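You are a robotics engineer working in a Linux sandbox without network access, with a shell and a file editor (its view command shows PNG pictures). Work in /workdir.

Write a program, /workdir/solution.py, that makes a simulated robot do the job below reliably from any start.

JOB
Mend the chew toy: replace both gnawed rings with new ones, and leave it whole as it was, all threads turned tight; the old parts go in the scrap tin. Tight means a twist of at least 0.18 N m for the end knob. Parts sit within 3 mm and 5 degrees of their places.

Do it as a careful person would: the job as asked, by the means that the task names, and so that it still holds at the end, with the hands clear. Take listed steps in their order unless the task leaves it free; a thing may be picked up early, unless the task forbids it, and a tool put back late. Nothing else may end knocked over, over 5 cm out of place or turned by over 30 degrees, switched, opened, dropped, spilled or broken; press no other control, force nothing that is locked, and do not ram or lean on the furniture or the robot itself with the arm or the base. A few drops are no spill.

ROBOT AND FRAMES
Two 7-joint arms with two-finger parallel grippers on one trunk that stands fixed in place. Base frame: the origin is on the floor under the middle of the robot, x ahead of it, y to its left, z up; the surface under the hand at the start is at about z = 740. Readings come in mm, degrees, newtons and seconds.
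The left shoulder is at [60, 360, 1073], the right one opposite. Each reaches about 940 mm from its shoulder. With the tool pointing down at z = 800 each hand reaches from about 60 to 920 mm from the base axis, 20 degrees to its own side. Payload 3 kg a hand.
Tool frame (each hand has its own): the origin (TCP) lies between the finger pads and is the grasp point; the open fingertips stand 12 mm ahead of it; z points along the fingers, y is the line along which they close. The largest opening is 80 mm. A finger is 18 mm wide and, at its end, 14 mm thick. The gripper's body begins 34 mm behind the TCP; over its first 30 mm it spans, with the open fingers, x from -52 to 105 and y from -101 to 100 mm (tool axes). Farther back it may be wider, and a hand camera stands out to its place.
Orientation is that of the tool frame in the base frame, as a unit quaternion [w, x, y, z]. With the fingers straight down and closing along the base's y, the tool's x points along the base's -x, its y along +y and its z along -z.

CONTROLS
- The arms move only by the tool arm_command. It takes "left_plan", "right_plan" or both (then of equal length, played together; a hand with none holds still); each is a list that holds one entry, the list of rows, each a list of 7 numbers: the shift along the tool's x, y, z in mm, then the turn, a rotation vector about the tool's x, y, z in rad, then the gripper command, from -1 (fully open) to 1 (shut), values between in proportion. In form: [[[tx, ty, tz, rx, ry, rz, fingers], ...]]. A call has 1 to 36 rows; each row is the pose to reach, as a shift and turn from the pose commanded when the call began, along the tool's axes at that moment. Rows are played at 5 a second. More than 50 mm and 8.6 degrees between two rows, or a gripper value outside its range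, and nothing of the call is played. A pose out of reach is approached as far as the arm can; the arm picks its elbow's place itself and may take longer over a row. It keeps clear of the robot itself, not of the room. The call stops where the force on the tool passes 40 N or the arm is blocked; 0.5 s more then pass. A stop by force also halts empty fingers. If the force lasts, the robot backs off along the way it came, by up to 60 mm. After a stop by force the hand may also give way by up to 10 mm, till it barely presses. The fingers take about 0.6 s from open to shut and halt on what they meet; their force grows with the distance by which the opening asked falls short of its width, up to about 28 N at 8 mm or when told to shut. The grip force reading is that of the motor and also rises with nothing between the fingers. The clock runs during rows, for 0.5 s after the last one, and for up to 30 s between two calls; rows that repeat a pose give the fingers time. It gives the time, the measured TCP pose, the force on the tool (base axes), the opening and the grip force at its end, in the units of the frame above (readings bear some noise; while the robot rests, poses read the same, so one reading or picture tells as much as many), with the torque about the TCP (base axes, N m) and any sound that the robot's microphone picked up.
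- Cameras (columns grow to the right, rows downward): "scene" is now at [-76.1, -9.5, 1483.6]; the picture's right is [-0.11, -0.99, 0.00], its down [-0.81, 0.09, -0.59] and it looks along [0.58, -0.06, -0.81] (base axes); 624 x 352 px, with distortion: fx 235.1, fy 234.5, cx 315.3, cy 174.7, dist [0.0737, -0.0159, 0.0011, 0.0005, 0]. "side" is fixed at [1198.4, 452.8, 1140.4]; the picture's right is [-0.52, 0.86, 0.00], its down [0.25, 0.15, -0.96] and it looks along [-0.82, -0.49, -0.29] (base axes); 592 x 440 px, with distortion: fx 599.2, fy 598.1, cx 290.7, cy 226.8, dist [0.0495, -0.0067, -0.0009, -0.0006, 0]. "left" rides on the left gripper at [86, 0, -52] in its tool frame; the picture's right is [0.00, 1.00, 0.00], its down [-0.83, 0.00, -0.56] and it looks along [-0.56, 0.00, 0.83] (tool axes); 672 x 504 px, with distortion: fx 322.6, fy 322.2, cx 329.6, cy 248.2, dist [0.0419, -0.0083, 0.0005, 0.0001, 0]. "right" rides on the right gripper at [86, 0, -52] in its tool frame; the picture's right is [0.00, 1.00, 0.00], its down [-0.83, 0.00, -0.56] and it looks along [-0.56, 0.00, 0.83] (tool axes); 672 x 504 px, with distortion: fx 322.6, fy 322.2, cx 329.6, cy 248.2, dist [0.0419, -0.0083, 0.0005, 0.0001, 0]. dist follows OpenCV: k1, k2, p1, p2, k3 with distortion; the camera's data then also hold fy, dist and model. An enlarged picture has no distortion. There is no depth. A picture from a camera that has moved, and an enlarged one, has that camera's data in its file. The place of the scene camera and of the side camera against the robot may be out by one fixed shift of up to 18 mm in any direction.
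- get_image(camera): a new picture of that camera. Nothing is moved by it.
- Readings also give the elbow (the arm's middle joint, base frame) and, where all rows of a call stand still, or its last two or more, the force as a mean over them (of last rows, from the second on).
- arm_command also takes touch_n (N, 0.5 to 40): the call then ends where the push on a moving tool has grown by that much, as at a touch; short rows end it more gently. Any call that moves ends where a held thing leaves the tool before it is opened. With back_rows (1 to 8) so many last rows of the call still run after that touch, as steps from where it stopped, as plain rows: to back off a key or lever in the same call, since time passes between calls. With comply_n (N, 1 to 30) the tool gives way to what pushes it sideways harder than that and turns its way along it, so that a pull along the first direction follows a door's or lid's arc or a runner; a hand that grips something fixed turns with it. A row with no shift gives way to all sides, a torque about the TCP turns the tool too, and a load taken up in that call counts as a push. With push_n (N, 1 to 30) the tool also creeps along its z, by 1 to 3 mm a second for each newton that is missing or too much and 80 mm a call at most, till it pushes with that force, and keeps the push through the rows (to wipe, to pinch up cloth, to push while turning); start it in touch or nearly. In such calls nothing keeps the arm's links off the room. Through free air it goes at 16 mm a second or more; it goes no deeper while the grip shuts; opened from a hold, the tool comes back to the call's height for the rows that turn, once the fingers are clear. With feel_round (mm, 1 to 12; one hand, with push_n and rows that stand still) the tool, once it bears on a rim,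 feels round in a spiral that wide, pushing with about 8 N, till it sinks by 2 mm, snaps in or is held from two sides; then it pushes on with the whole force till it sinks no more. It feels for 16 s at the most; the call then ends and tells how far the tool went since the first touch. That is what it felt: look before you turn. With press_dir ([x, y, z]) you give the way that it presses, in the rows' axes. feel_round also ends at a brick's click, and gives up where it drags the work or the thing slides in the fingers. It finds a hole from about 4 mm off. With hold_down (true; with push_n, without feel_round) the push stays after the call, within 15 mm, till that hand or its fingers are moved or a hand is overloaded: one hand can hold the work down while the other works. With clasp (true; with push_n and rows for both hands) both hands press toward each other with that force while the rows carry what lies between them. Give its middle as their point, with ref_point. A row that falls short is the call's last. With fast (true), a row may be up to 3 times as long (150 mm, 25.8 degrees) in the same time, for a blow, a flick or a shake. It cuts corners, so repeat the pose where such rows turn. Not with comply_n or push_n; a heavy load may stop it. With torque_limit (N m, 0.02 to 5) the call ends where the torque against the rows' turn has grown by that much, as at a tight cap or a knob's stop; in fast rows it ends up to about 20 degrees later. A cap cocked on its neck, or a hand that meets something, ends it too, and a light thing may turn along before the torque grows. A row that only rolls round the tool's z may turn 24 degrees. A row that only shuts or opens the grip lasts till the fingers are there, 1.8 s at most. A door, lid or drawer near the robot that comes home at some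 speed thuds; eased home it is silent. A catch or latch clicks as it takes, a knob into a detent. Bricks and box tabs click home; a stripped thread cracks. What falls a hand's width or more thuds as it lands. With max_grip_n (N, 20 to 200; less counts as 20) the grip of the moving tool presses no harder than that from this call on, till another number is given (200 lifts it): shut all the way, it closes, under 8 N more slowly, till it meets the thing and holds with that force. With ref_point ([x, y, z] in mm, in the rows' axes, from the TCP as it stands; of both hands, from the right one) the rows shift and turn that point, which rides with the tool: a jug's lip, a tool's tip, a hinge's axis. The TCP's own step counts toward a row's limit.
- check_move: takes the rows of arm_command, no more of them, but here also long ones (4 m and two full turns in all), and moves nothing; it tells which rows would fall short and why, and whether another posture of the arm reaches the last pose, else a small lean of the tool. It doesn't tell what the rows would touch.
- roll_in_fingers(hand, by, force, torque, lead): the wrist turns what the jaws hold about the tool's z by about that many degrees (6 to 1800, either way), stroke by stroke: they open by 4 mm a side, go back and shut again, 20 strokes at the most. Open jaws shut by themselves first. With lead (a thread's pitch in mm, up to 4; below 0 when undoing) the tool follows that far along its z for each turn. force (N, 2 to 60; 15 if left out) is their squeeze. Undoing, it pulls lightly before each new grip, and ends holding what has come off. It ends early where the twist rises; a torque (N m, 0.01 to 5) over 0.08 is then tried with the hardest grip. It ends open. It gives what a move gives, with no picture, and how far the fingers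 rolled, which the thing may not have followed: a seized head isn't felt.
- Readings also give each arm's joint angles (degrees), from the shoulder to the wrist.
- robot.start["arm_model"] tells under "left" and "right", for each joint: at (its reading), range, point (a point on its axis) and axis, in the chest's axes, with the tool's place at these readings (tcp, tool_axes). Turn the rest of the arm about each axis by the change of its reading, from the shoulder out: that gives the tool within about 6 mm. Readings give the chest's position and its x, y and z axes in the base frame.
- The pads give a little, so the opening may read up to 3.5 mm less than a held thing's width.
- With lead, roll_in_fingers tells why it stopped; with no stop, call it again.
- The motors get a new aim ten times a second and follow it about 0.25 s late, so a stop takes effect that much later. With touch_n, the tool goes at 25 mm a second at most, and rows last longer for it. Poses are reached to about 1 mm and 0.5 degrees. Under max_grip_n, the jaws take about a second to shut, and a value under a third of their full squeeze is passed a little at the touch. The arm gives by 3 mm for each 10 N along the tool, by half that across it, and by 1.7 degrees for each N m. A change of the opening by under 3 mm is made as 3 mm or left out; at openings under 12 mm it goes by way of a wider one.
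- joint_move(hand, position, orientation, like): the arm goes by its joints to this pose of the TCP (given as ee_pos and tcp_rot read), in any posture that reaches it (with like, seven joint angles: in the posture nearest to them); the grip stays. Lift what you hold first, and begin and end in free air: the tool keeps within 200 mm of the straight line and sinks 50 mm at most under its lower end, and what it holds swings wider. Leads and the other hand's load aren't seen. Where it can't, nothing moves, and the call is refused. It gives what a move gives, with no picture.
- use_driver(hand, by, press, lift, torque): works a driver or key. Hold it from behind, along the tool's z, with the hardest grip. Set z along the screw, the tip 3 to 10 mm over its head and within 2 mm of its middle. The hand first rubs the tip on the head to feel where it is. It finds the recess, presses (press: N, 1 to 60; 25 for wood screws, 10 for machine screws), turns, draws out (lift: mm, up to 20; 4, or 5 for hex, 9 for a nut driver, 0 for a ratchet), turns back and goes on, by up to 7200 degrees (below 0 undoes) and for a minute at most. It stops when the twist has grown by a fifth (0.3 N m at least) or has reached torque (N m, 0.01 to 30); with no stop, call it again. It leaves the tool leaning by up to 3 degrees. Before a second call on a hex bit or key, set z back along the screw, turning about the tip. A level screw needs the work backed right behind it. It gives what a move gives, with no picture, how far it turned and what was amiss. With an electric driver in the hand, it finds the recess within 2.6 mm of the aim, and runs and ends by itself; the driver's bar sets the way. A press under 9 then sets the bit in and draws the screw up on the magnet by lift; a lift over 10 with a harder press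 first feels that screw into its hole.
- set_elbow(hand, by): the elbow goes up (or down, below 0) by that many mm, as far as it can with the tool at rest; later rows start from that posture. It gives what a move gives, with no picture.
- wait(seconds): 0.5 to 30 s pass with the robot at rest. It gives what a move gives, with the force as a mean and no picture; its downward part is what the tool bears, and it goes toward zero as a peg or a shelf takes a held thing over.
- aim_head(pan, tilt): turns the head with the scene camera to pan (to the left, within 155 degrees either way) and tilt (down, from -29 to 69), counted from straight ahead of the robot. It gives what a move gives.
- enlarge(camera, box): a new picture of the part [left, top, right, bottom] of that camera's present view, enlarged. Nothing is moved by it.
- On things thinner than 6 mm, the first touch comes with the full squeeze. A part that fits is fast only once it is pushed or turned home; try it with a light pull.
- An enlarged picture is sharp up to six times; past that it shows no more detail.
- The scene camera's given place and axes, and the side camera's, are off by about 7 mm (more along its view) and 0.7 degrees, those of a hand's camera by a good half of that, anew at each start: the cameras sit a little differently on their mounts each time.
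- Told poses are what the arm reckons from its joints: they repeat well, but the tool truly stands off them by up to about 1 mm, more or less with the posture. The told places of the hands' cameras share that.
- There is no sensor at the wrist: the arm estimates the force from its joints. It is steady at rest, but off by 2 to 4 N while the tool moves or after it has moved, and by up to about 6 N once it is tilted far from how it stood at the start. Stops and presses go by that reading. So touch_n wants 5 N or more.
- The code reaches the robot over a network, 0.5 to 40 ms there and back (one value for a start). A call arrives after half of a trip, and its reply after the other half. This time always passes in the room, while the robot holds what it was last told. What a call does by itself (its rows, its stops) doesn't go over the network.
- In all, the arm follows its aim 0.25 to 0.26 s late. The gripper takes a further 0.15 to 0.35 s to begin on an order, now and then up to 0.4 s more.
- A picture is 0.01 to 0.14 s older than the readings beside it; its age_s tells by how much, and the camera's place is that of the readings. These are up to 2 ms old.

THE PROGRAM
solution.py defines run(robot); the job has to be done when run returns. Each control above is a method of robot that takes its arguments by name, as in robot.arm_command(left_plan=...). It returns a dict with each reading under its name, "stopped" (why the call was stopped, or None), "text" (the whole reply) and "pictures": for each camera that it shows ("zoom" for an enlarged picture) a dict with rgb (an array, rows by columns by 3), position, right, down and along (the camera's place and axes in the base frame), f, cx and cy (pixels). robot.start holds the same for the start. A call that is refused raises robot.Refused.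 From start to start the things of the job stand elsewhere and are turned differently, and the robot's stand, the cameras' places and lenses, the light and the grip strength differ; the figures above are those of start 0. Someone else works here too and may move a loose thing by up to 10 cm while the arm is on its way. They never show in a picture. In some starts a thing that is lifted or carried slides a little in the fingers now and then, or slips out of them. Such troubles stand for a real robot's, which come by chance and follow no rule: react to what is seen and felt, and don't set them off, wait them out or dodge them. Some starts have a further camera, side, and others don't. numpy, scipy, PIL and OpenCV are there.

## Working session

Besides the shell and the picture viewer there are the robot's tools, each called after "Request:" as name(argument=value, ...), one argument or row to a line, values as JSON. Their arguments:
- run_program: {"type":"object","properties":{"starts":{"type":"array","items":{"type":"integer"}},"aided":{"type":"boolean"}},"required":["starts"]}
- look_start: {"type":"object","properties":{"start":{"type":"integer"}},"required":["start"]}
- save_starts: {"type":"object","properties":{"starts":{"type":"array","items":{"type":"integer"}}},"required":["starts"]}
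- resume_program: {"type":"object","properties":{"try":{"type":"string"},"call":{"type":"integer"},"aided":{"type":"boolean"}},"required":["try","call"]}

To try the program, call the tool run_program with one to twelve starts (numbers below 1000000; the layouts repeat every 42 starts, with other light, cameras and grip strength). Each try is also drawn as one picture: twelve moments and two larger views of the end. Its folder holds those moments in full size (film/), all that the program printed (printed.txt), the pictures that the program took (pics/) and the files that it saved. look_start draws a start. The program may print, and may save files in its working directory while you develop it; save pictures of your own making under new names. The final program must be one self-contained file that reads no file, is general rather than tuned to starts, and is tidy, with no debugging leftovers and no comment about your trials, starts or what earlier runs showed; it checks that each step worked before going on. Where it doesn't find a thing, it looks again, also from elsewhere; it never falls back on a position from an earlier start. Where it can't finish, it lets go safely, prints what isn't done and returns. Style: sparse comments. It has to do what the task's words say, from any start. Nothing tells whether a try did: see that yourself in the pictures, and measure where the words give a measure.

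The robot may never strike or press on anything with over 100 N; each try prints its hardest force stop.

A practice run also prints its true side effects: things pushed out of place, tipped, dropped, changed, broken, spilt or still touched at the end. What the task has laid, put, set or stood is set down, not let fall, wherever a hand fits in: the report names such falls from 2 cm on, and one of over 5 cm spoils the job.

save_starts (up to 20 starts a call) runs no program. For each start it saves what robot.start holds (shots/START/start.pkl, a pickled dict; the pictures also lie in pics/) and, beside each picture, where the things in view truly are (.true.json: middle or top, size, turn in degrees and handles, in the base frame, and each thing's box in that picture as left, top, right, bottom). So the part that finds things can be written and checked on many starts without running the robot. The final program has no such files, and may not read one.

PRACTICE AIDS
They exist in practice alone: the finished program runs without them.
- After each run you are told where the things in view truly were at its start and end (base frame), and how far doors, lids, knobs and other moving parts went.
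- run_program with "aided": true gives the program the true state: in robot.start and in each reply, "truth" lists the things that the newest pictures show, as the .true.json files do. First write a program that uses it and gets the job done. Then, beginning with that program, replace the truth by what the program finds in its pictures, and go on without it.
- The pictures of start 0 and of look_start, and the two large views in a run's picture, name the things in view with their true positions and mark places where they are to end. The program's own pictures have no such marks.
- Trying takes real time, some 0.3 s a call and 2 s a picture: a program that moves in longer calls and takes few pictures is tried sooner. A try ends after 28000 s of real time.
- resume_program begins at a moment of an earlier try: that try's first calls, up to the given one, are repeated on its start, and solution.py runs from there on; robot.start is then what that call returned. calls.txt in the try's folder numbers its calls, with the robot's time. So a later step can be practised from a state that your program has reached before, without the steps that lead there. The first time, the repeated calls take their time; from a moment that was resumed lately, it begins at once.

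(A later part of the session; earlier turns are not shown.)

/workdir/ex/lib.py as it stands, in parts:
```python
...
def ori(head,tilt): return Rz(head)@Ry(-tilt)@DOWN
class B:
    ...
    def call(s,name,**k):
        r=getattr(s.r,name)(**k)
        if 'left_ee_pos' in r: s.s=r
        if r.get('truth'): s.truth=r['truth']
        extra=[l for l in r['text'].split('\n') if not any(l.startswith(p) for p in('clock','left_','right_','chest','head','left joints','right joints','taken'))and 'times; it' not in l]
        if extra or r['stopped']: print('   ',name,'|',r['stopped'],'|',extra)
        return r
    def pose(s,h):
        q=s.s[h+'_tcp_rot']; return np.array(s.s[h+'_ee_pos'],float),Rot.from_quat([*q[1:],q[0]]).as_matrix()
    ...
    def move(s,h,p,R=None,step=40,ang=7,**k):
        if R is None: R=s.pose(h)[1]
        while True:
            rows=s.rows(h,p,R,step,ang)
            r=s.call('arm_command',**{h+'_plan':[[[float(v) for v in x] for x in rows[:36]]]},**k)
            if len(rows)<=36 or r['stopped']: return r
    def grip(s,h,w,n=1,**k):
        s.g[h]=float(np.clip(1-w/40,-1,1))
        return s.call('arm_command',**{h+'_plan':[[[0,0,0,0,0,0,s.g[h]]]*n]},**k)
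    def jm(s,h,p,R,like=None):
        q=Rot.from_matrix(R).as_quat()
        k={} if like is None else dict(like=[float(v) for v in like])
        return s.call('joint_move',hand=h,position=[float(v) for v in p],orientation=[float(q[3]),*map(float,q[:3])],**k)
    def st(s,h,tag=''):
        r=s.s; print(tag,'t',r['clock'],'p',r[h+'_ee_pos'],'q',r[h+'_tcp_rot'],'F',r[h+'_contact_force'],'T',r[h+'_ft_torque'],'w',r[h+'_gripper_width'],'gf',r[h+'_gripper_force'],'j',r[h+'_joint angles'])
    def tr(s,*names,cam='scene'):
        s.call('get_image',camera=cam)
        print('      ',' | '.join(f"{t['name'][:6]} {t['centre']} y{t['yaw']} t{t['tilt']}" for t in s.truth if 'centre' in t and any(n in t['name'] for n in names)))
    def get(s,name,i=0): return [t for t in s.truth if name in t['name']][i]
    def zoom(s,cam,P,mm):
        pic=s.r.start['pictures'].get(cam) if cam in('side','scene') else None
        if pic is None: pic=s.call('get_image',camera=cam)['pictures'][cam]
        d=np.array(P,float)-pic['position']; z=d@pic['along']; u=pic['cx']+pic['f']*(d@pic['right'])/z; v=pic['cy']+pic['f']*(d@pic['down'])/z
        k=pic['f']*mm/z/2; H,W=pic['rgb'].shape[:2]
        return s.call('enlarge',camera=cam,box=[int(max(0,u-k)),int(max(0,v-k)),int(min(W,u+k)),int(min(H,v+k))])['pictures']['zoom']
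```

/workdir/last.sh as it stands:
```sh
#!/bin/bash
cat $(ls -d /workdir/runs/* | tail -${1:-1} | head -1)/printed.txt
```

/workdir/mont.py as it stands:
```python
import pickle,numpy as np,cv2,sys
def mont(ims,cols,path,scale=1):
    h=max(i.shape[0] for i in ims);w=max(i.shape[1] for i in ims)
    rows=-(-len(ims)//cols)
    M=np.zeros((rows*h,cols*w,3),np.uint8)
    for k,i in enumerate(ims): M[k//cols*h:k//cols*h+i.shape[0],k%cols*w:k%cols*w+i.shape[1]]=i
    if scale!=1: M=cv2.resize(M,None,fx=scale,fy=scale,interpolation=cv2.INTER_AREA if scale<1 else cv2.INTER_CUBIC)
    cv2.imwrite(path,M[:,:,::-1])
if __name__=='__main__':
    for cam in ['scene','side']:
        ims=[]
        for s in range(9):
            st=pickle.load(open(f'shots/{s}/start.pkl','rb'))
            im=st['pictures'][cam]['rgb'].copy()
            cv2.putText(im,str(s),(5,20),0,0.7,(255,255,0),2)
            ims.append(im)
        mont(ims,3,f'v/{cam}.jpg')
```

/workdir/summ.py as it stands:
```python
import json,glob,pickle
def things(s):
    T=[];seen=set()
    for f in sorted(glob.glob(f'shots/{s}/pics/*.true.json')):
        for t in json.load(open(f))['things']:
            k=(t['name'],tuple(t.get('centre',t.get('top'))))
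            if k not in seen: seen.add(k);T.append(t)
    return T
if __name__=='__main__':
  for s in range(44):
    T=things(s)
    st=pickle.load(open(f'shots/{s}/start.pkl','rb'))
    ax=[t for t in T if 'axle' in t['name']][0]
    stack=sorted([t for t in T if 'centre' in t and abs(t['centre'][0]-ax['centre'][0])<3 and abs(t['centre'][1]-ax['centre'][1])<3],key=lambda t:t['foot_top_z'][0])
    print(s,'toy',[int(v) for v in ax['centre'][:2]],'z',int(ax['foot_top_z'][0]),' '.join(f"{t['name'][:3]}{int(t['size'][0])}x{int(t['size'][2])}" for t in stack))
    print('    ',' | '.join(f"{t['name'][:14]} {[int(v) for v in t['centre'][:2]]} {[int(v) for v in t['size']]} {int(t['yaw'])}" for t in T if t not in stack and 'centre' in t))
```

```bash
cd /workdir; cat > t.py <<'E'
import pickle,glob,numpy as np,cv2
from mont import mont
from scipy.spatial.transform import Rotation as Rot
o=pickle.load(open(sorted(glob.glob('runs/*/o.pkl'))[-1],'rb'))
ims=[]
for k,(s,z) in enumerate(o):
    q=s['left_tcp_rot'];R=Rot.from_quat([*q[1:],q[0]]).as_matrix();p=np.array(s['left_ee_pos'])
    im=cv2.resize(z['rgb'],None,fx=1.6,fy=1.6,interpolation=cv2.INTER_CUBIC)
    def pr(a,c):
        P=p+R@(np.array([a,0,c]) if k!=1 else np.array([0,a,c]))-z['position']
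        return (int(1.6*(z['cx']+z['f']*(P@z['right'])/(P@z['along']))),int(1.6*(z['cy']+z['f']*(P@z['down'])/(P@z['along']))))
    for a in range(-150,151,50): cv2.line(im,pr(a,0),pr(a,-300),(255,0,0) if a==0 else (0,255,0),1)
    for c in range(-300,1,50): cv2.line(im,pr(-150,c),pr(150,c),(255,0,0) if c==0 else (0,255,0),1)
    ims.append(im)
mont(ims,2,'v/a.jpg')
E
python3 t.py
```

```text
(no output)
```

View /workdir/v/a.jpg

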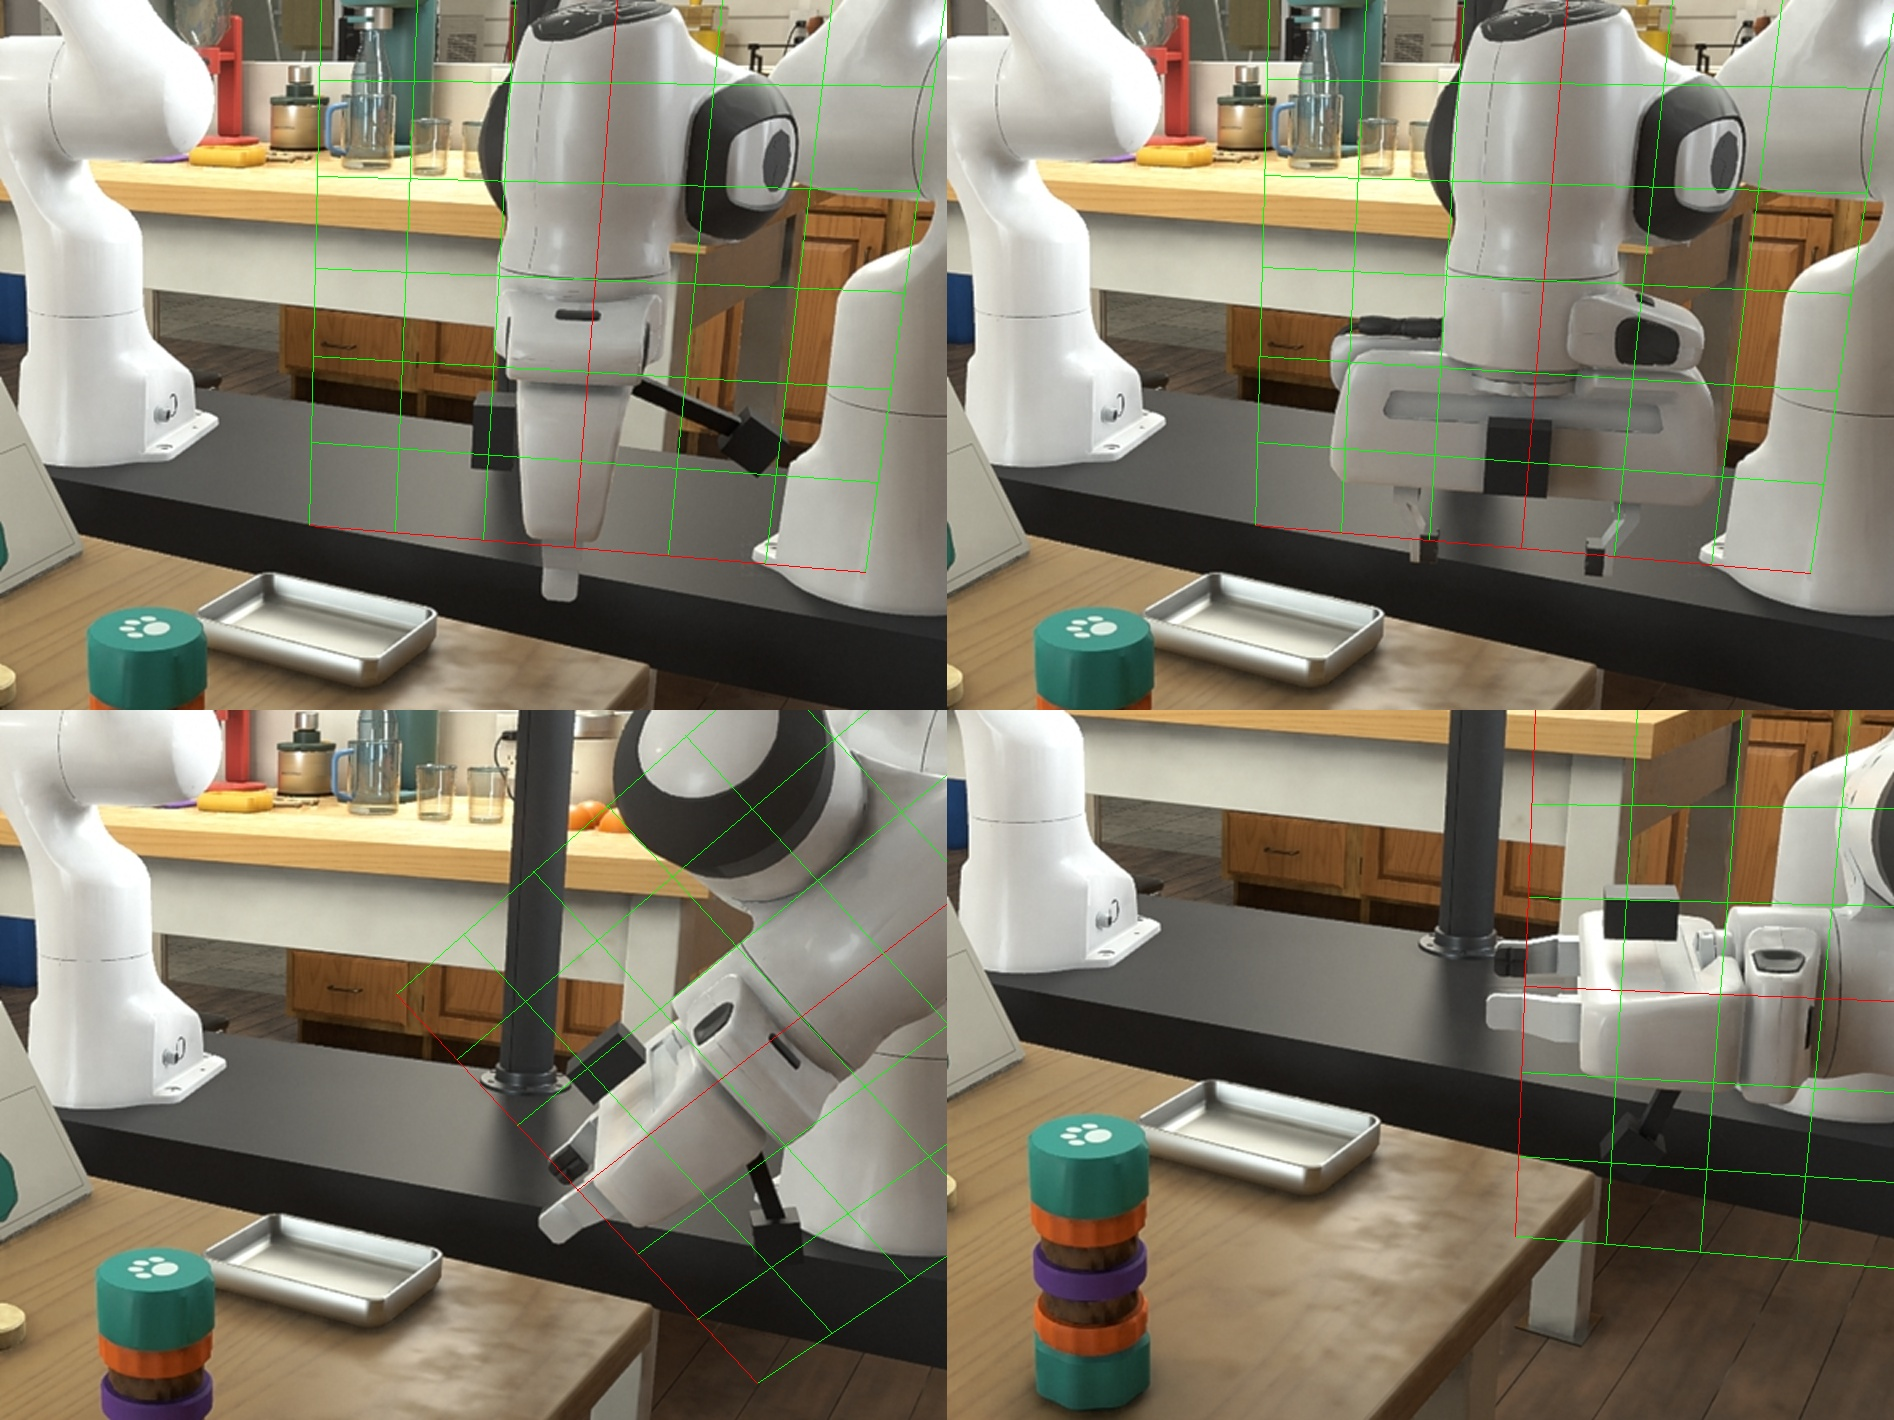

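```bash
cd /workdir; cat > ex/e6.py <<'E'
def run(robot):
    b=B(robot); h='right'
    L=b.get('leaflet'); c=np.array(L['centre']); print(L)
    for p in [[524,-250,800],[524,-280,900]]:
        try:
            b.jm(h,p,ori(0,0)); b.st(h,'jm'); b.tr('leaflet'); break
        except robot.Refused as e: print('refused',e)
    b.move(h,[560,-200,1080],ori(0,0))
    b.grip(h,0)
    for y in [-200,-250,-300]:
        b.move(h,[524,y,1040],ori(90,0))
        b.move(h,[524,y,760],touch_n=6); b.st(h,'touch'); b.tr('leaflet')
        b.move(h,[524,y,1040],ori(90,0))
    h='left'
    q=np.array(b.s['left_joint angles']); p,R=b.pose(h)
    for like in [q+[30,0,-30,0,0,0,0],q+[-30,0,30,0,0,0,0]]:
        t=time.time(); b.jm(h,p,R,like); b.st(h,'like'); print(like,time.time()-t)
    b.jm(h,p,ori(180,-30),[0,0,0,100,0,100,-180]); b.st(h,'flip')
    b.move(h,p+[0,0,-50]); b.st(h)
E
cat ex/lib.py ex/e6.py > solution.py
```

```text
(no output)
```

Request:
run_program(
  starts=[0],
  aided=true,
)

```text
start 0: the program ran to its end; ended at 56 s after 20 calls; force stops 0; side effects: none; picture: runs/010_start0/film.png
truly, at the start (base frame, mm): chew toy axle middle [664.0, 107.0, 797.0], turned -165.0 degrees; nub ring middle [664.0, 107.0, 777.0], turned -165.0 degrees; new treat ring middle [554.0, -93.0, 747.0], turned -56.0 degrees; spacer ring middle [664.0, 107.0, 805.0], turned -165.0 degrees; new treat ring middle [761.0, 0.0, 747.0], turned -151.0 degrees; nub ring middle [664.0, 107.0, 833.0], turned -165.0 degrees; end knob middle [664.0, 107.0, 855.0], turned -165.0 degrees; gnawed ring middle [664.0, 107.0, 791.0], turned -165.0 degrees; gnawed ring middle [664.0, 107.0, 819.0], turned -165.0 degrees; scrap top [374.0, 48.0, 744.0], turned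 177.0 degrees; leaflet middle [524.0, -276.0, 873.0], turned -178.0 degrees; folded teal t-shirt middle [879.0, -362.0, 771.0], turned -1.0 degrees; folded teal t-shirt middle [876.0, -364.0, 750.0], turned -4.0 degrees; scrap tin middle [374.0, 48.0, 751.0], turned 177.0 degrees
truly, at the end (base frame, mm): chew toy axle middle [664.0, 107.0, 797.0], turned -165.0 degrees; nub ring middle [664.0, 107.0, 777.0], turned -165.0 degrees; new treat ring middle [554.0, -93.0, 747.0], turned -56.0 degrees; spacer ring middle [664.0, 107.0, 805.0], turned -165.0 degrees; new treat ring middle [761.0, 0.0, 747.0], turned -151.0 degrees; nub ring middle [664.0, 107.0, 833.0], turned -165.0 degrees; end knob middle [664.0, 107.0, 855.0], turned -165.0 degrees; gnawed ring middle [664.0, 107.0, 791.0], turned -165.0 degrees; gnawed ring middle [664.0, 107.0, 819.0], turned -165.0 degrees; scrap top [374.0, 48.0, 744.0], turned 177.0 degrees; leaflet middle [497.0, -393.0, 873.0], turned 175.0 degrees; scrap tin middle [374.0, 48.0, 751.0], turned 177.0 degrees
flet', 'centre': [524.0, -276.0, 873.0], 'size': [420.0, 193.0, 265.0], 'yaw': -178.0, 'tilt': 0, 'foot_top_z': [740.0, 1005.0]}
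jm t 1.9 p [523.8, -250.7, 800.6] q [-0.002, 0.0, 1.0, -0.005] F [1.8, 2.9, 3.0] T [-0.41, 0.22, 0.03] w 80.0 gf 0.2 j [47.1, 23.4, -29.3, 139.5, 28.9, 22.7, -7.2]
       leafle [497.0, -389.0, 873.0] y175.0 t0
touch t 20.4 p [524.4, -199.6, 759.2] q [0.0, 0.708, -0.706, 0.0] F [0.7, -0.5, -1.0] T [0.04, 0.01, 0.04] w 0.0 gf 22.1 j [50.1, 31.9, -25.3, 134.2, 39.1, 21.0, -99.2]
       leafle [497.0, -389.0, 873.0] y175.0 t0
    arm_command | stopped in row 7 (right hand): the force on the tool changed by as much as was asked; the commanded pose now lies on the row's line, as far along as the tool got | ["stopped in row 7 (right hand): the force on the tool changed by as much as was asked; the commanded pose now lies on the row's line, as far along as the tool got"]
touch t 34.7 p [523.7, -249.0, 783.7] q [-0.003, -0.707, 0.708, -0.001] F [0.8, 1.8, -1.5] T [-0.26, -0.04, -0.03] w 0.0 gf 21.9 j [52.1, 28.0, -32.7, 137.9, 39.6, 23.0, -104.7]
       leafle [497.0, -393.0, 873.0] y175.0 t0
    arm_command | stopped in row 6 (right hand): the force on the tool changed by as much as was asked; the commanded pose now lies on the row's line, as far along as the tool got | ["stopped in row 6 (right hand): the force on the tool changed by as much as was asked; the commanded pose now lies on the row's line, as far along as the tool got"]
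touch t 46.4 p [524.1, -298.9, 866.1] q [0.001, -0.706, 0.708, -0.003] F [1.3, 0.4, 0.1] T [0.0, 0.18, 0.04] w 0.0 gf 22.0 j [64.4, 14.9, -53.8, 143.0, 24.0, 30.0, -99.4]
       leafle [497.0, -393.0, 873.0] y175.0 t0
like t 49.4 p [507.5, 309.4, 1079.7] q [0.0, 0.001, 1.0, 0.0] F [0.1, -1.4, 3.2] T [0.18, 0.05, 0.01] w 80.0 gf 0.1 j [25.9, -18.0, -18.3, 135.8, -6.4, 61.5, 11.5]
[ 32.5 -17.1 -26.2 135.9   1.3  61.2   5.4] 0.7742710113525391
like t 51.4 p [507.4, 309.5, 1079.4] q [0.003, 0.001, 1.0, -0.001] F [-2.7, -1.6, 1.8] T [0.13, -0.3, 0.16] w 80.0 gf 0.0 j [-21.1, -19.2, 25.8, 135.9, 9.5, 61.5, -1.2]
[-27.5 -17.1  33.8 135.9   1.3  61.2   5.4] 1.1405253410339355
flip t 55.3 p [507.4, 309.4, 1079.5] q [-0.001, 0.966, 0.0, 0.257] F [-4.1, -1.3, 3.8] T [0.0, -0.03, -0.04] w 80.0 gf 0.2 j [48.8, -37.8, -43.3, 153.2, -53.0, 35.3, -135.4]
 t 56.3 p [507.6, 309.0, 1029.2] q [-0.001, 0.966, 0.002, 0.257] F [-3.8, -2.0, 4.0] T [0.05, -0.07, 0.03] w 80.0 gf 0.1 j [47.6, -30.0, -46.6, 156.0, -58.4, 24.9, -130.7]
```

```bash
cd /workdir; ./last.sh | head -14 | cut -c1-330
```

```text
{'name': 'leaflet', 'centre': [524.0, -276.0, 873.0], 'size': [420.0, 193.0, 265.0], 'yaw': -178.0, 'tilt': 0, 'foot_top_z': [740.0, 1005.0]}
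jm t 1.9 p [523.8, -250.7, 800.6] q [-0.002, 0.0, 1.0, -0.005] F [1.8, 2.9, 3.0] T [-0.41, 0.22, 0.03] w 80.0 gf 0.2 j [47.1, 23.4, -29.3, 139.5, 28.9, 22.7, -7.2]
       leafle [497.0, -389.0, 873.0] y175.0 t0
touch t 20.4 p [524.4, -199.6, 759.2] q [0.0, 0.708, -0.706, 0.0] F [0.7, -0.5, -1.0] T [0.04, 0.01, 0.04] w 0.0 gf 22.1 j [50.1, 31.9, -25.3, 134.2, 39.1, 21.0, -99.2]
       leafle [497.0, -389.0, 873.0] y175.0 t0
    arm_command | stopped in row 7 (right hand): the force on the tool changed by as much as was asked; the commanded pose now lies on the row's line, as far along as the tool got | ["stopped in row 7 (right hand): the force on the tool changed by as much as was asked; the commanded pose now lies on the row's line, as far along 
touch t 34.7 p [523.7, -249.0, 783.7] q [-0.003, -0.707, 0.708, -0.001] F [0.8, 1.8, -1.5] T [-0.26, -0.04, -0.03] w 0.0 gf 21.9 j [52.1, 28.0, -32.7, 137.9, 39.6, 23.0, -104.7]
       leafle [497.0, -393.0, 873.0] y175.0 t0
    arm_command | stopped in row 6 (right hand): the force on the tool changed by as much as was asked; the commanded pose now lies on the row's line, as far along as the tool got | ["stopped in row 6 (right hand): the force on the tool changed by as much as was asked; the commanded pose now lies on the row's line, as far along 
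touch t 46.4 p [524.1, -298.9, 866.1] q [0.001, -0.706, 0.708, -0.003] F [1.3, 0.4, 0.1] T [0.0, 0.18, 0.04] w 0.0 gf 22.0 j [64.4, 14.9, -53.8, 143.0, 24.0, 30.0, -99.4]
       leafle [497.0, -393.0, 873.0] y175.0 t0
like t 49.4 p [507.5, 309.4, 1079.7] q [0.0, 0.001, 1.0, 0.0] F [0.1, -1.4, 3.2] T [0.18, 0.05, 0.01] w 80.0 gf 0.1 j [25.9, -18.0, -18.3, 135.8, -6.4, 61.5, 11.5]
[ 32.5 -17.1 -26.2 135.9   1.3  61.2   5.4] 0.7742710113525391
like t 51.4 p [507.4, 309.5, 1079.4] q [0.003, 0.001, 1.0, -0.001] F [-2.7, -1.6, 1.8] T [0.13, -0.3, 0.16] w 80.0 gf 0.0 j [-21.1, -19.2, 25.8, 135.9, 9.5, 61.5, -1.2]
```

```bash
cd /workdir; mkdir -p src; cat > src/a_kin.py <<'E'
"""Mend the chew toy: swap its two gnawed rings for new ones and screw the end knob tight."""
import itertools

import cv2
import numpy as np
from scipy import ndimage
from scipy.optimize import least_squares
from scipy.spatial.transform import Rotation

HANDS = ('left', 'right')
UP = np.array([0.0, 0.0, 1.0])


# ---------------------------------------------------------------- geometry

def norm(v):
    return np.linalg.norm(v, axis=-1)


def unit(v):
    return v / norm(v)[..., None]


def wrap(angle, period=360.0):
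    return (angle + period / 2) % period - period / 2


def bearing(v):
    return np.degrees(np.arctan2(v[..., 1], v[..., 0]))


def toward(angle):
    a = np.radians(angle)
    return np.stack([np.cos(a), np.sin(a), np.zeros_like(a)], -1)


def at(xy, z):
    return np.array([xy[0], xy[1], z], float)


def spin(axis, angle):
    """Rotation matrices about one axis, for any array of angles in degrees."""
    a = np.radians(np.asarray(angle, float))[..., None, None]
    k = np.array([[0, -axis[2], axis[1]], [axis[2], 0, -axis[0]], [-axis[1], axis[0], 0]])
    return np.eye(3) + np.sin(a) * k + (1 - np.cos(a)) * (k @ k)


def tool_axes(heading, tilt):
    """Fingers leaning by tilt toward the heading, jaws level, the camera on the heading's side."""
    return spin(UP, heading) @ spin([0, 1, 0], -tilt) @ np.diag([1.0, -1.0, -1.0])


def apply(rot, v):
    return (rot @ v[..., None])[..., 0]


def angle_about(axis, u, v):
    return np.degrees(np.arctan2(np.cross(u, v) @ axis, (u * v).sum(-1) - (u @ axis) * (v @ axis)))


def two_angles(outer, inner, u, v, branch):
    """Angles about two crossing axes that take u to v; NaN where there are none."""
    c, side = outer @ inner, np.cross(outer, inner)
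    a = (v @ outer - c * (u @ inner)) / (1 - c * c)
    b = (u @ inner - c * (v @ outer)) / (1 - c * c)
    g = np.sqrt(((v * v).sum(-1) - a * a - b * b - 2 * a * b * c) / (side @ side))
    mid = a[..., None] * outer + b[..., None] * inner + branch * g[..., None] * side
    return angle_about(outer, mid, v), angle_about(inner, u, mid)


# ---------------------------------------------------------------- arm model

class Arm:
    """Kinematics of one arm in the base frame, and balls that cover its links."""

    def __init__(self, model, chest, chest_axes):
        frame = np.array(chest_axes).T
        self.zero = np.array(model['at'])
        self.low, self.high = np.array(model['range']).T
        self.point = np.array(model['point']) @ frame.T + chest
        self.axis = unit(np.array(model['axis']) @ frame.T)
        self.tcp = frame @ model['tcp'] + chest
        self.rot = Rotation.from_matrix(frame @ np.array(model['tool_axes']).T).as_matrix()
        self.shoulder = self.point[1]
        balls = self.link_balls() + [(6, self.tcp + self.rot @ c, r) for c, r in self.hand_balls()]
        self.link, self.centre, self.radius = (np.array(column) for column in zip(*balls))

    def link_balls(self):
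        shoulder, upper, elbow, wrist = self.point[1:5]
        pin, fore, knuckle = self.axis[3], self.axis[4], self.axis[5]
        fore = fore * np.sign(fore @ (wrist - elbow))
        balls = [(1, shoulder + k * self.axis[1], 62) for k in (-70, 0, 70)]
        balls += [(2, shoulder + k * (upper - shoulder), 63) for k in (0.35, 0.55, 0.75)]
        balls += [(2, elbow + k * pin, 58) for k in (-58, 0, 58)]
        balls += [(3, wrist - k * fore, 60) for k in (320, 270, 220)]
        balls += [(4, wrist - k * fore + s * knuckle, r)
                  for k, s, r in ((180, 45, 48), (130, 78, 36), (90, 86, 36), (50, 90, 38), (0, 82, 52), (0, 35, 52))]
        return balls + [(5, wrist - 5 * knuckle, 52)]

    @staticmethod
    def hand_balls():
        balls = [((0, 0, z), 49) for z in (-245, -205, -170, -140)]
        balls += [((x, 62, -120), 28) for x in (-12, 12)] + [((0, -80, -105), 24)]
        balls += [((0, y, -78), 30) for y in range(-75, 76, 30)]
        balls += [((0, y, -54), 24) for y in range(-80, 81, 20)]
        balls += [((-38, y, z), 17) for y in (-8, 8) for z in (-54, -72)]
        return balls + [((58, 0, -78), 12), ((90, 0, -60), 22)]

    def chain(self, q):
        q = np.atleast_2d(q)
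        rot, shift = np.broadcast_to(np.eye(3), (len(q), 3, 3)), np.zeros((len(q), 3))
        rots, shifts = [], []
        for j in range(7):
            step = spin(self.axis[j], q[:, j] - self.zero[j])
            shift = shift + apply(rot, self.point[j] - step @ self.point[j])
            rot = rot @ step
            rots.append(rot)
            shifts.append(shift)
        return np.stack(rots, 1), np.stack(shifts, 1)

    def forward(self, q):
        """TCP places, tool axes and ball centres for an array of postures."""
        rots, shifts = self.chain(q)
        balls = np.concatenate([(rots[:, j] @ self.centre[self.link == j].T).transpose(0, 2, 1) + shifts[:, j, None]
                                for j in range(1, 7)], 1)
        return rots[:, 6] @ self.tcp + shifts[:, 6], rots[:, 6] @ self.rot, balls

    def joint_room(self, q):
        return np.minimum(q - self.low, self.high - q).min(-1)

    def postures(self, pos, rot, last=None):
        """All postures that reach a pose, found for a sweep of the last joint."""
        if last is None:
            last = np.arange(self.low[6] + 2, self.high[6] - 2, 1.0)
        axis, shoulder, elbow, wrist = self.axis, self.shoulder, self.point[3], self.point[4]
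        whole = rot @ self.rot.T
        back = whole @ spin(axis[6], self.zero[6] - last)
        reach = pos + whole @ (self.point[6] - self.tcp) + back @ (wrist - self.point[6]) - shoulder
        a, b = wrist - elbow, shoulder - elbow
        now = angle_about(axis[3], a, b)
        found = []
        with np.errstate(invalid='ignore'):
            inner = np.degrees(np.arccos((a @ a + b @ b - norm(reach) ** 2) / (2 * norm(a) * norm(b))))
            t4 = now - np.sign(now) * inner
            seen = spin(axis[3], -t4) @ b - a
            for branch in (1, -1):
                t5, t6 = two_angles(axis[4], axis[5], -apply(back.transpose(0, 2, 1), reach), seen, branch)
                ok = np.isfinite(t5)
                rest = back[ok] @ spin(axis[5], -t6[ok]) @ spin(axis[4], -t5[ok]) @ spin(axis[3], -t4[ok])
                for other in (1, -1):
                    t1, t2 = two_angles(axis[0], axis[1], axis[2], rest @ axis[2], other)
                    t3 = angle_about(axis[2], axis[3], spin(axis[1], -t2) @ spin(axis[0], -t1) @ rest @ axis[3])
                    found.append(np.stack([t1, t2, t3, t4[ok], t5[ok], t6[ok], last[ok] - self.zero[6]], 1))
        middle = (self.low + self.high) / 2
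        q = middle + wrap(np.concatenate(found) + self.zero - middle)
        return q[self.joint_room(q) > 2]
E
cat > t.py <<'E'
import pickle,time
exec(open('src/a_kin.py').read())
from summ import things
np.set_printoptions(precision=1,suppress=True,linewidth=200)
def leaf_dist(P,L):
    c=np.array(L['centre']);u=-toward(L['yaw']);n=np.cross(UP,u)
    o=at(c,740)+96.5*n; s=-n*.5+UP*.866
    d=P-o; a=np.clip(d@u,-210,210); b=np.clip(d@s,0,306)
    return norm(d-a[...,None]*u-b[...,None]*s)
st=pickle.load(open('shots/0/start.pkl','rb'))
A=Arm(st['arm_model']['left'],np.array(st['chest position']),st['chest axes'])
q=np.array([11.2, 1.2, -1.2, 157.4, 92.7, 39.5, -149.2]);p,R,_=A.forward(q);print(p,Rotation.from_matrix(R[0]).as_quat())
t=time.time();Q=A.postures(p[0],R[0]);print(len(Q),time.time()-t,abs(A.forward(Q)[0]-p).max(),abs(A.forward(Q)[1]-R).max())
def best(A,xy,z,tilts,L,ahead=4):
    out=(-999,)
    h0=bearing(at(xy,0)-A.shoulder)
    for tilt in tilts:
      for dh in range(-90,91,10):
        hd=h0+dh
        R=tool_axes(hd,tilt) if tilt>=0 else tool_axes(hd+180,tilt)
        Q=A.postures(at(xy,z)-ahead*toward(hd),R)
        if not len(Q): continue
        _,_,Bs=A.forward(Q)
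        cl=(leaf_dist(Bs,L)-A.radius).min(1)
        sc=np.minimum(cl,(Q[:,3]-27)*3)
        i=sc.argmax()
        if sc[i]>out[0]: out=(int(sc[i]),int(cl[i]),tilt,dh,int(Q[i,3]))
    return out
for s in range(42):
    st=pickle.load(open(f'shots/{s}/start.pkl','rb'));T=things(s)
    arms={h:Arm(st['arm_model'][h],np.array(st['chest position']),st['chest axes']) for h in HANDS}
    L=[t for t in T if t['name']=='leaflet'][0]
    ax=[t for t in T if 'axle' in t['name']][0]['centre']
    line=f"{s} toy L45 {best(arms['left'],ax,800,[45],L)[0]} L0 {best(arms['left'],ax,857,[-.01],L,0)[0]} R0 {best(arms['right'],ax,857,[-.01],L,0)[0]} R45 {best(arms['right'],ax,800,[45],L)[0]} |"
    for t in T:
        if 'new' in t['name']:
            b=best(arms['left'],t['centre'],756,[45],L)
            line+=f" ring {b[0]}"
            if b[0]<20: line+=f" !! {t['centre'][:2]} dL {int(norm((np.array(t['centre'])-arms['left'].shoulder)[:2]))} R {best(arms['right'],t['centre'],756,[-30,-20,-10,0,10,20,30,35,40,45,50],L)} R45 {best(arms['right'],t['centre'],756,[45],L)}"
    print(line)
E
python3 t.py
```

```text
[[430.7 230.1 860.1]] [ 0.6  0.7 -0.2  0.3]
472 0.0023374557495117188 0.12706889960705325 1.2490009027033011e-15
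0 toy L45 277 L0 228 R0 120 R45 171 | ring 98 ring 166
1 toy L45 252 L0 193 R0 148 R45 146 | ring 258 ring 139
2 toy L45 158 L0 147 R0 130 R45 121 | ring 243 ring -999 !! [884.0, -85.0] dL 936 R (10, 10, 50, -30, 52) R45 (8, 8, 45, -20, 52)
3 toy L45 300 L0 277 R0 203 R45 221 | ring 188 ring 78
4 toy L45 201 L0 190 R0 190 R45 170 | ring 125 ring 195
5 toy L45 206 L0 195 R0 170 R45 158 | ring 145 ring 100
6 toy L45 225 L0 156 R0 -999 R45 152 | ring 143 ring 206
7 toy L45 244 L0 166 R0 -999 R45 -999 | ring 143 ring 229
8 toy L45 266 L0 204 R0 129 R45 125 | ring 118 ring 109
9 toy L45 124 L0 113 R0 107 R45 102 | ring 189 ring -999 !! [877.0, -84.0] dL 929 R (57, 57, 35, -30, 46) R45 (47, 47, 45, -40, 46)
10 toy L45 231 L0 220 R0 139 R45 168 | ring 84 ring 106
11 toy L45 130 L0 14 R0 112 R45 108 | ring -999 !! [841.0, -105.0] dL 909 R (137, 137, 40, -30, 72) R45 (136, 136, 45, -30, 72) ring -999 !! [841.0, -223.0] dL 974 R (84, 84, 50, -70, 58) R45 (83, 83, 45, -70, 58)
12 toy L45 110 L0 98 R0 93 R45 89 | ring 134 ring -999 !! [826.0, -146.0] dL 918 R (64, 64, 10, -10, 60) R45 (31, 31, 45, -80, 39)
13 toy L45 183 L0 133 R0 -999 R45 122 | ring 215 ring 89
14 toy L45 130 L0 119 R0 119 R45 128 | ring 211 ring 63
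15 toy L45 253 L0 241 R0 241 R45 238 | ring 197 ring 262
16 toy L45 172 L0 119 R0 148 R45 130 | ring 67 ring 261
17 toy L45 118 L0 107 R0 107 R45 118 | ring 172 ring 109
18 toy L45 107 L0 96 R0 83 R45 77 | ring 88 ring 181
19 toy L45 231 L0 146 R0 -999 R45 113 | ring 174 ring 185
20 toy L45 153 L0 -999 R0 141 R45 138 | ring -999 !! [705.0, -273.0] dL 903 R (148, 148, 50, -90, 87) R45 (146, 146, 45, -90, 89) ring 214
21 toy L45 126 L0 115 R0 115 R45 118 | ring 213 ring 191
22 toy L45 155 L0 136 R0 129 R45 122 | ring 73 ring -999 !! [890.0, -179.0] dL 989 R (81, 81, 30, -10, 54) R45 (77, 77, 45, -40, 54)
23 toy L45 159 L0 148 R0 148 R45 148 | ring 183 ring 78
24 toy L45 211 L0 200 R0 161 R45 153 | ring 77 ring 133
25 toy L45 237 L0 173 R0 135 R45 140 | ring 258 ring -999 !! [857.0, -57.0] dL 899 R (103, 104, 50, -30, 61) R45 (103, 103, 45, -20, 61)
26 toy L45 260 L0 249 R0 172 R45 167 | ring 93 ring 81
27 toy L45 174 L0 163 R0 139 R45 129 | ring 150 ring 130
28 toy L45 173 L0 162 R0 154 R45 149 | ring 243 ring 99
29 toy L45 237 L0 226 R0 153 R45 177 | ring 141 ring 136
30 toy L45 129 L0 118 R0 118 R45 115 | ring 175 ring 136
31 toy L45 267 L0 201 R0 99 R45 178 | ring 187 ring 121
32 toy L45 187 L0 176 R0 168 R45 149 | ring 148 ring 119
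33 toy L45 242 L0 217 R0 174 R45 165 | ring 154 ring 205
34 toy L45 190 L0 179 R0 167 R45 161 | ring 160 ring 76
35 toy L45 160 L0 149 R0 149 R45 148 | ring 160 ring -999 !! [822.0, -191.0] dL 940 R (129, 129, 10, 10, 70) R45 (107, 107, 45, -70, 66)
36 toy L45 206 L0 195 R0 115 R45 146 | ring 89 ring 125
37 toy L45 193 L0 182 R0 167 R45 160 | ring -999 !! [856.0, -105.0] dL 921 R (66, 66, 20, -20, 50) R45 (43, 43, 45, -60, 44) ring 121
38 toy L45 230 L0 215 R0 206 R45 198 | ring -999 !! [890.0, -97.0] dL 947 R (82, 87, 50, -20, 54) R45 (78, 81, 45, -20, 53) ring 227
39 toy L45 241 L0 230 R0 167 R45 181 | ring 78 ring 131
40 toy L45 103 L0 74 R0 90 R45 87 | ring 51 ring 234
41 toy L45 51 L0 -999 R0 93 R45 117 | ring 193 ring 144
```

```bash
cd /workdir; cat > ex/e7.py <<'E'
def up(head,tilt): return ori(head+180,-tilt)
def run(robot):
    b=B(robot); h='left'
    c=np.array(b.get('knob')['centre'])
    def roll(d,**k):
        n=int(np.ceil(abs(d)/22.5))
        return b.call('arm_command',left_plan=[[[0,0,0,0,0,np.radians(d*i/n),b.g[h]] for i in range(1,n+1)]],**k)
    R=ori(-142.5,0)
    b.move(h,c+[0,0,60],R); b.st(h); b.call('get_image',camera=h)
    for i in range(10):
        k=np.array(b.get('knob')['centre'])
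        b.move(h,[c[0],c[1],k[2]+2],R,step=15)
        b.grip(h,0); b.st(h,'grip')
        if i==0: b.call('get_image',camera=h)
        b.call('arm_command',left_plan=[[[0,0,0,0,0,0,1]]*2],push_n=12,hold_down=True)
        roll(-180,push_n=12); b.st(h,'turned')
        b.grip(h,72)
        roll(180); b.tr('axle','knob',cam='side')
    k=np.array(b.get('knob')['centre'])
    b.move(h,k+[0,0,2],R,step=15); b.grip(h,0)
    b.move(h,k+[0,0,10],R,step=4); b.tr('axle','knob',cam='left')
    b.move(h,k+[0,0,30],R,step=4); b.tr('axle','knob',cam='left'); b.zoom('side',c,120)
E
cat ex/lib.py ex/e7.py > solution.py
```

```text
(no output)
```

Request:
run_program(
  starts=[0],
  aided=true,
)

```text
start 0: the program ran to its end; ended at 109 s after 80 calls; force stops 0; side effects: ct end is still touched; picture: runs/011_start0/film.png
truly, at the start (base frame, mm): chew toy axle middle [664.0, 107.0, 797.0], turned -165.0 degrees; nub ring middle [664.0, 107.0, 777.0], turned -165.0 degrees; new treat ring middle [554.0, -93.0, 747.0], turned -56.0 degrees; spacer ring middle [664.0, 107.0, 805.0], turned -165.0 degrees; new treat ring middle [761.0, 0.0, 747.0], turned -151.0 degrees; nub ring middle [664.0, 107.0, 833.0], turned -165.0 degrees; end knob middle [664.0, 107.0, 855.0], turned -165.0 degrees; gnawed ring middle [664.0, 107.0, 791.0], turned -165.0 degrees; gnawed ring middle [664.0, 107.0, 819.0], turned -165.0 degrees; scrap top [374.0, 48.0, 744.0], turned 177.0 degrees; leaflet middle [524.0, -276.0, 873.0], turned -178.0 degrees; folded teal t-shirt middle [879.0, -362.0, 771.0], turned -1.0 degrees; folded teal t-shirt middle [876.0, -364.0, 750.0], turned -4.0 degrees; scrap tin middle [374.0, 48.0, 751.0], turned 177.0 degrees
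truly, at the end (base frame, mm): chew toy axle middle [664.0, 107.0, 825.0], turned -148.0 degrees; nub ring middle [664.0, 107.0, 805.0], turned -148.0 degrees; new treat ring middle [554.0, -93.0, 747.0], turned -56.0 degrees; spacer ring middle [664.0, 107.0, 833.0], turned -148.0 degrees; new treat ring middle [761.0, 0.0, 747.0], turned -151.0 degrees; nub ring middle [664.0, 107.0, 861.0], turned -148.0 degrees; end knob middle [665.0, 107.0, 891.0], turned -165.0 degrees; gnawed ring middle [664.0, 107.0, 819.0], turned -148.0 degrees; gnawed ring middle [664.0, 107.0, 847.0], turned -148.0 degrees; scrap top [374.0, 48.0, 744.0], turned 177.0 degrees; leaflet middle [524.0, -276.0, 873.0], turned -178.0 degrees; scrap tin middle [374.0, 48.0, 751.0], turned 177.0 degrees; folded teal t-shirt middle [879.0, -362.0, 771.0], turned -1.0 degrees; folded teal t-shirt middle [876.0, -364.0, 750.0], turned -4.0 degrees
 -0.06, 0.06] w 57.0 gf 27.4 j [31.5, 34.2, -9.7, 102.7, 7.6, 43.7, 55.5]
       chew t [664.0, 107.0, 797.0] y-156.0 t0 | end kn [664.0, 107.0, 859.0] y16.0 t0
grip t 56.9 p [664.0, 106.3, 860.7] q [0.001, 0.947, 0.322, 0.0] F [-2.4, -0.8, 2.0] T [0.08, -0.24, -0.04] w 57.0 gf 27.6 j [0.5, 36.6, 24.7, 102.5, -20.4, 45.3, -107.1]
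turned t 60.5 p [665.2, 106.6, 861.3] q [0.001, -0.323, 0.946, 0.001] F [-1.6, -1.2, 13.1] T [0.21, 0.12, -0.01] w 57.0 gf 28.4 j [30.3, 34.1, -8.3, 102.6, 6.5, 43.7, 56.4]
       chew t [665.0, 106.0, 797.0] y-155.0 t0 | end kn [665.0, 106.0, 860.0] y-164.0 t0
grip t 66.7 p [663.9, 106.8, 862.5] q [-0.001, 0.947, 0.322, 0.0] F [-0.1, -1.1, 1.9] T [0.16, -0.02, -0.07] w 57.0 gf 28.1 j [-0.4, 36.6, 25.7, 102.4, -21.3, 45.9, -106.6]
turned t 70.3 p [665.7, 107.1, 863.2] q [0.002, -0.322, 0.947, -0.004] F [-1.2, 0.6, 12.7] T [0.12, -0.17, -0.1] w 57.0 gf 27.6 j [29.0, 33.7, -6.9, 103.0, 5.9, 43.3, 56.5]
       chew t [665.0, 107.0, 797.0] y-152.0 t0 | end kn [665.0, 107.0, 861.0] y16.0 t0
grip t 76.6 p [664.0, 106.3, 862.7] q [0.0, 0.947, 0.32, -0.001] F [-1.2, -2.4, 2.0] T [0.32, -0.14, -0.06] w 57.0 gf 28.1 j [-1.2, 36.9, 26.6, 102.2, -21.9, 46.1, -106.5]
turned t 80.4 p [666.3, 107.8, 863.4] q [0.003, -0.323, 0.946, -0.002] F [0.3, -1.2, 13.7] T [0.31, -0.03, -0.04] w 57.0 gf 27.3 j [28.6, 33.6, -6.5, 103.0, 5.0, 43.3, 57.2]
       chew t [666.0, 107.0, 797.0] y-149.0 t0 | end kn [666.0, 107.0, 861.0] y-163.0 t0
grip t 86.5 p [664.4, 107.8, 862.9] q [0.003, 0.945, 0.326, -0.001] F [-1.4, -2.3, 2.6] T [0.3, -0.07, 0.0] w 57.0 gf 28.0 j [-2.0, 36.9, 27.3, 102.5, -22.2, 45.7, -105.8]
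turned t 90.2 p [666.6, 108.4, 863.6] q [0.002, -0.324, 0.946, 0.0] F [0.5, 1.0, 11.7] T [0.14, 0.05, 0.02] w 57.0 gf 27.9 j [28.0, 33.7, -6.0, 102.7, 4.7, 43.6, 57.4]
       chew t [666.0, 108.0, 797.0] y-147.0 t0 | end kn [666.0, 108.0, 862.0] y16.0 t0
grip t 96.8 p [664.4, 106.3, 864.6] q [0.001, 0.946, 0.326, 0.0] F [-2.0, 0.0, 1.3] T [0.06, -0.29, -0.07] w 57.0 gf 28.0 j [-2.2, 37.0, 27.7, 102.3, -22.7, 46.2, -105.4]
turned t 100.5 p [665.8, 106.7, 865.4] q [0.004, -0.324, 0.946, 0.001] F [-0.2, 0.5, 13.2] T [0.34, 0.16, -0.09] w 57.0 gf 28.1 j [27.9, 33.4, -5.6, 102.8, 3.8, 43.7, 58.3]
       chew t [665.0, 106.0, 797.0] y-148.0 t0 | end kn [665.0, 106.0, 863.0] y-164.0 t0
       chew t [665.0, 106.0, 805.0] y-148.0 t0 | end kn [665.0, 106.0, 871.0] y-164.0 t0
       chew t [664.0, 107.0, 825.0] y-148.0 t1 | end kn [665.0, 107.0, 891.0] y-165.0 t1
```

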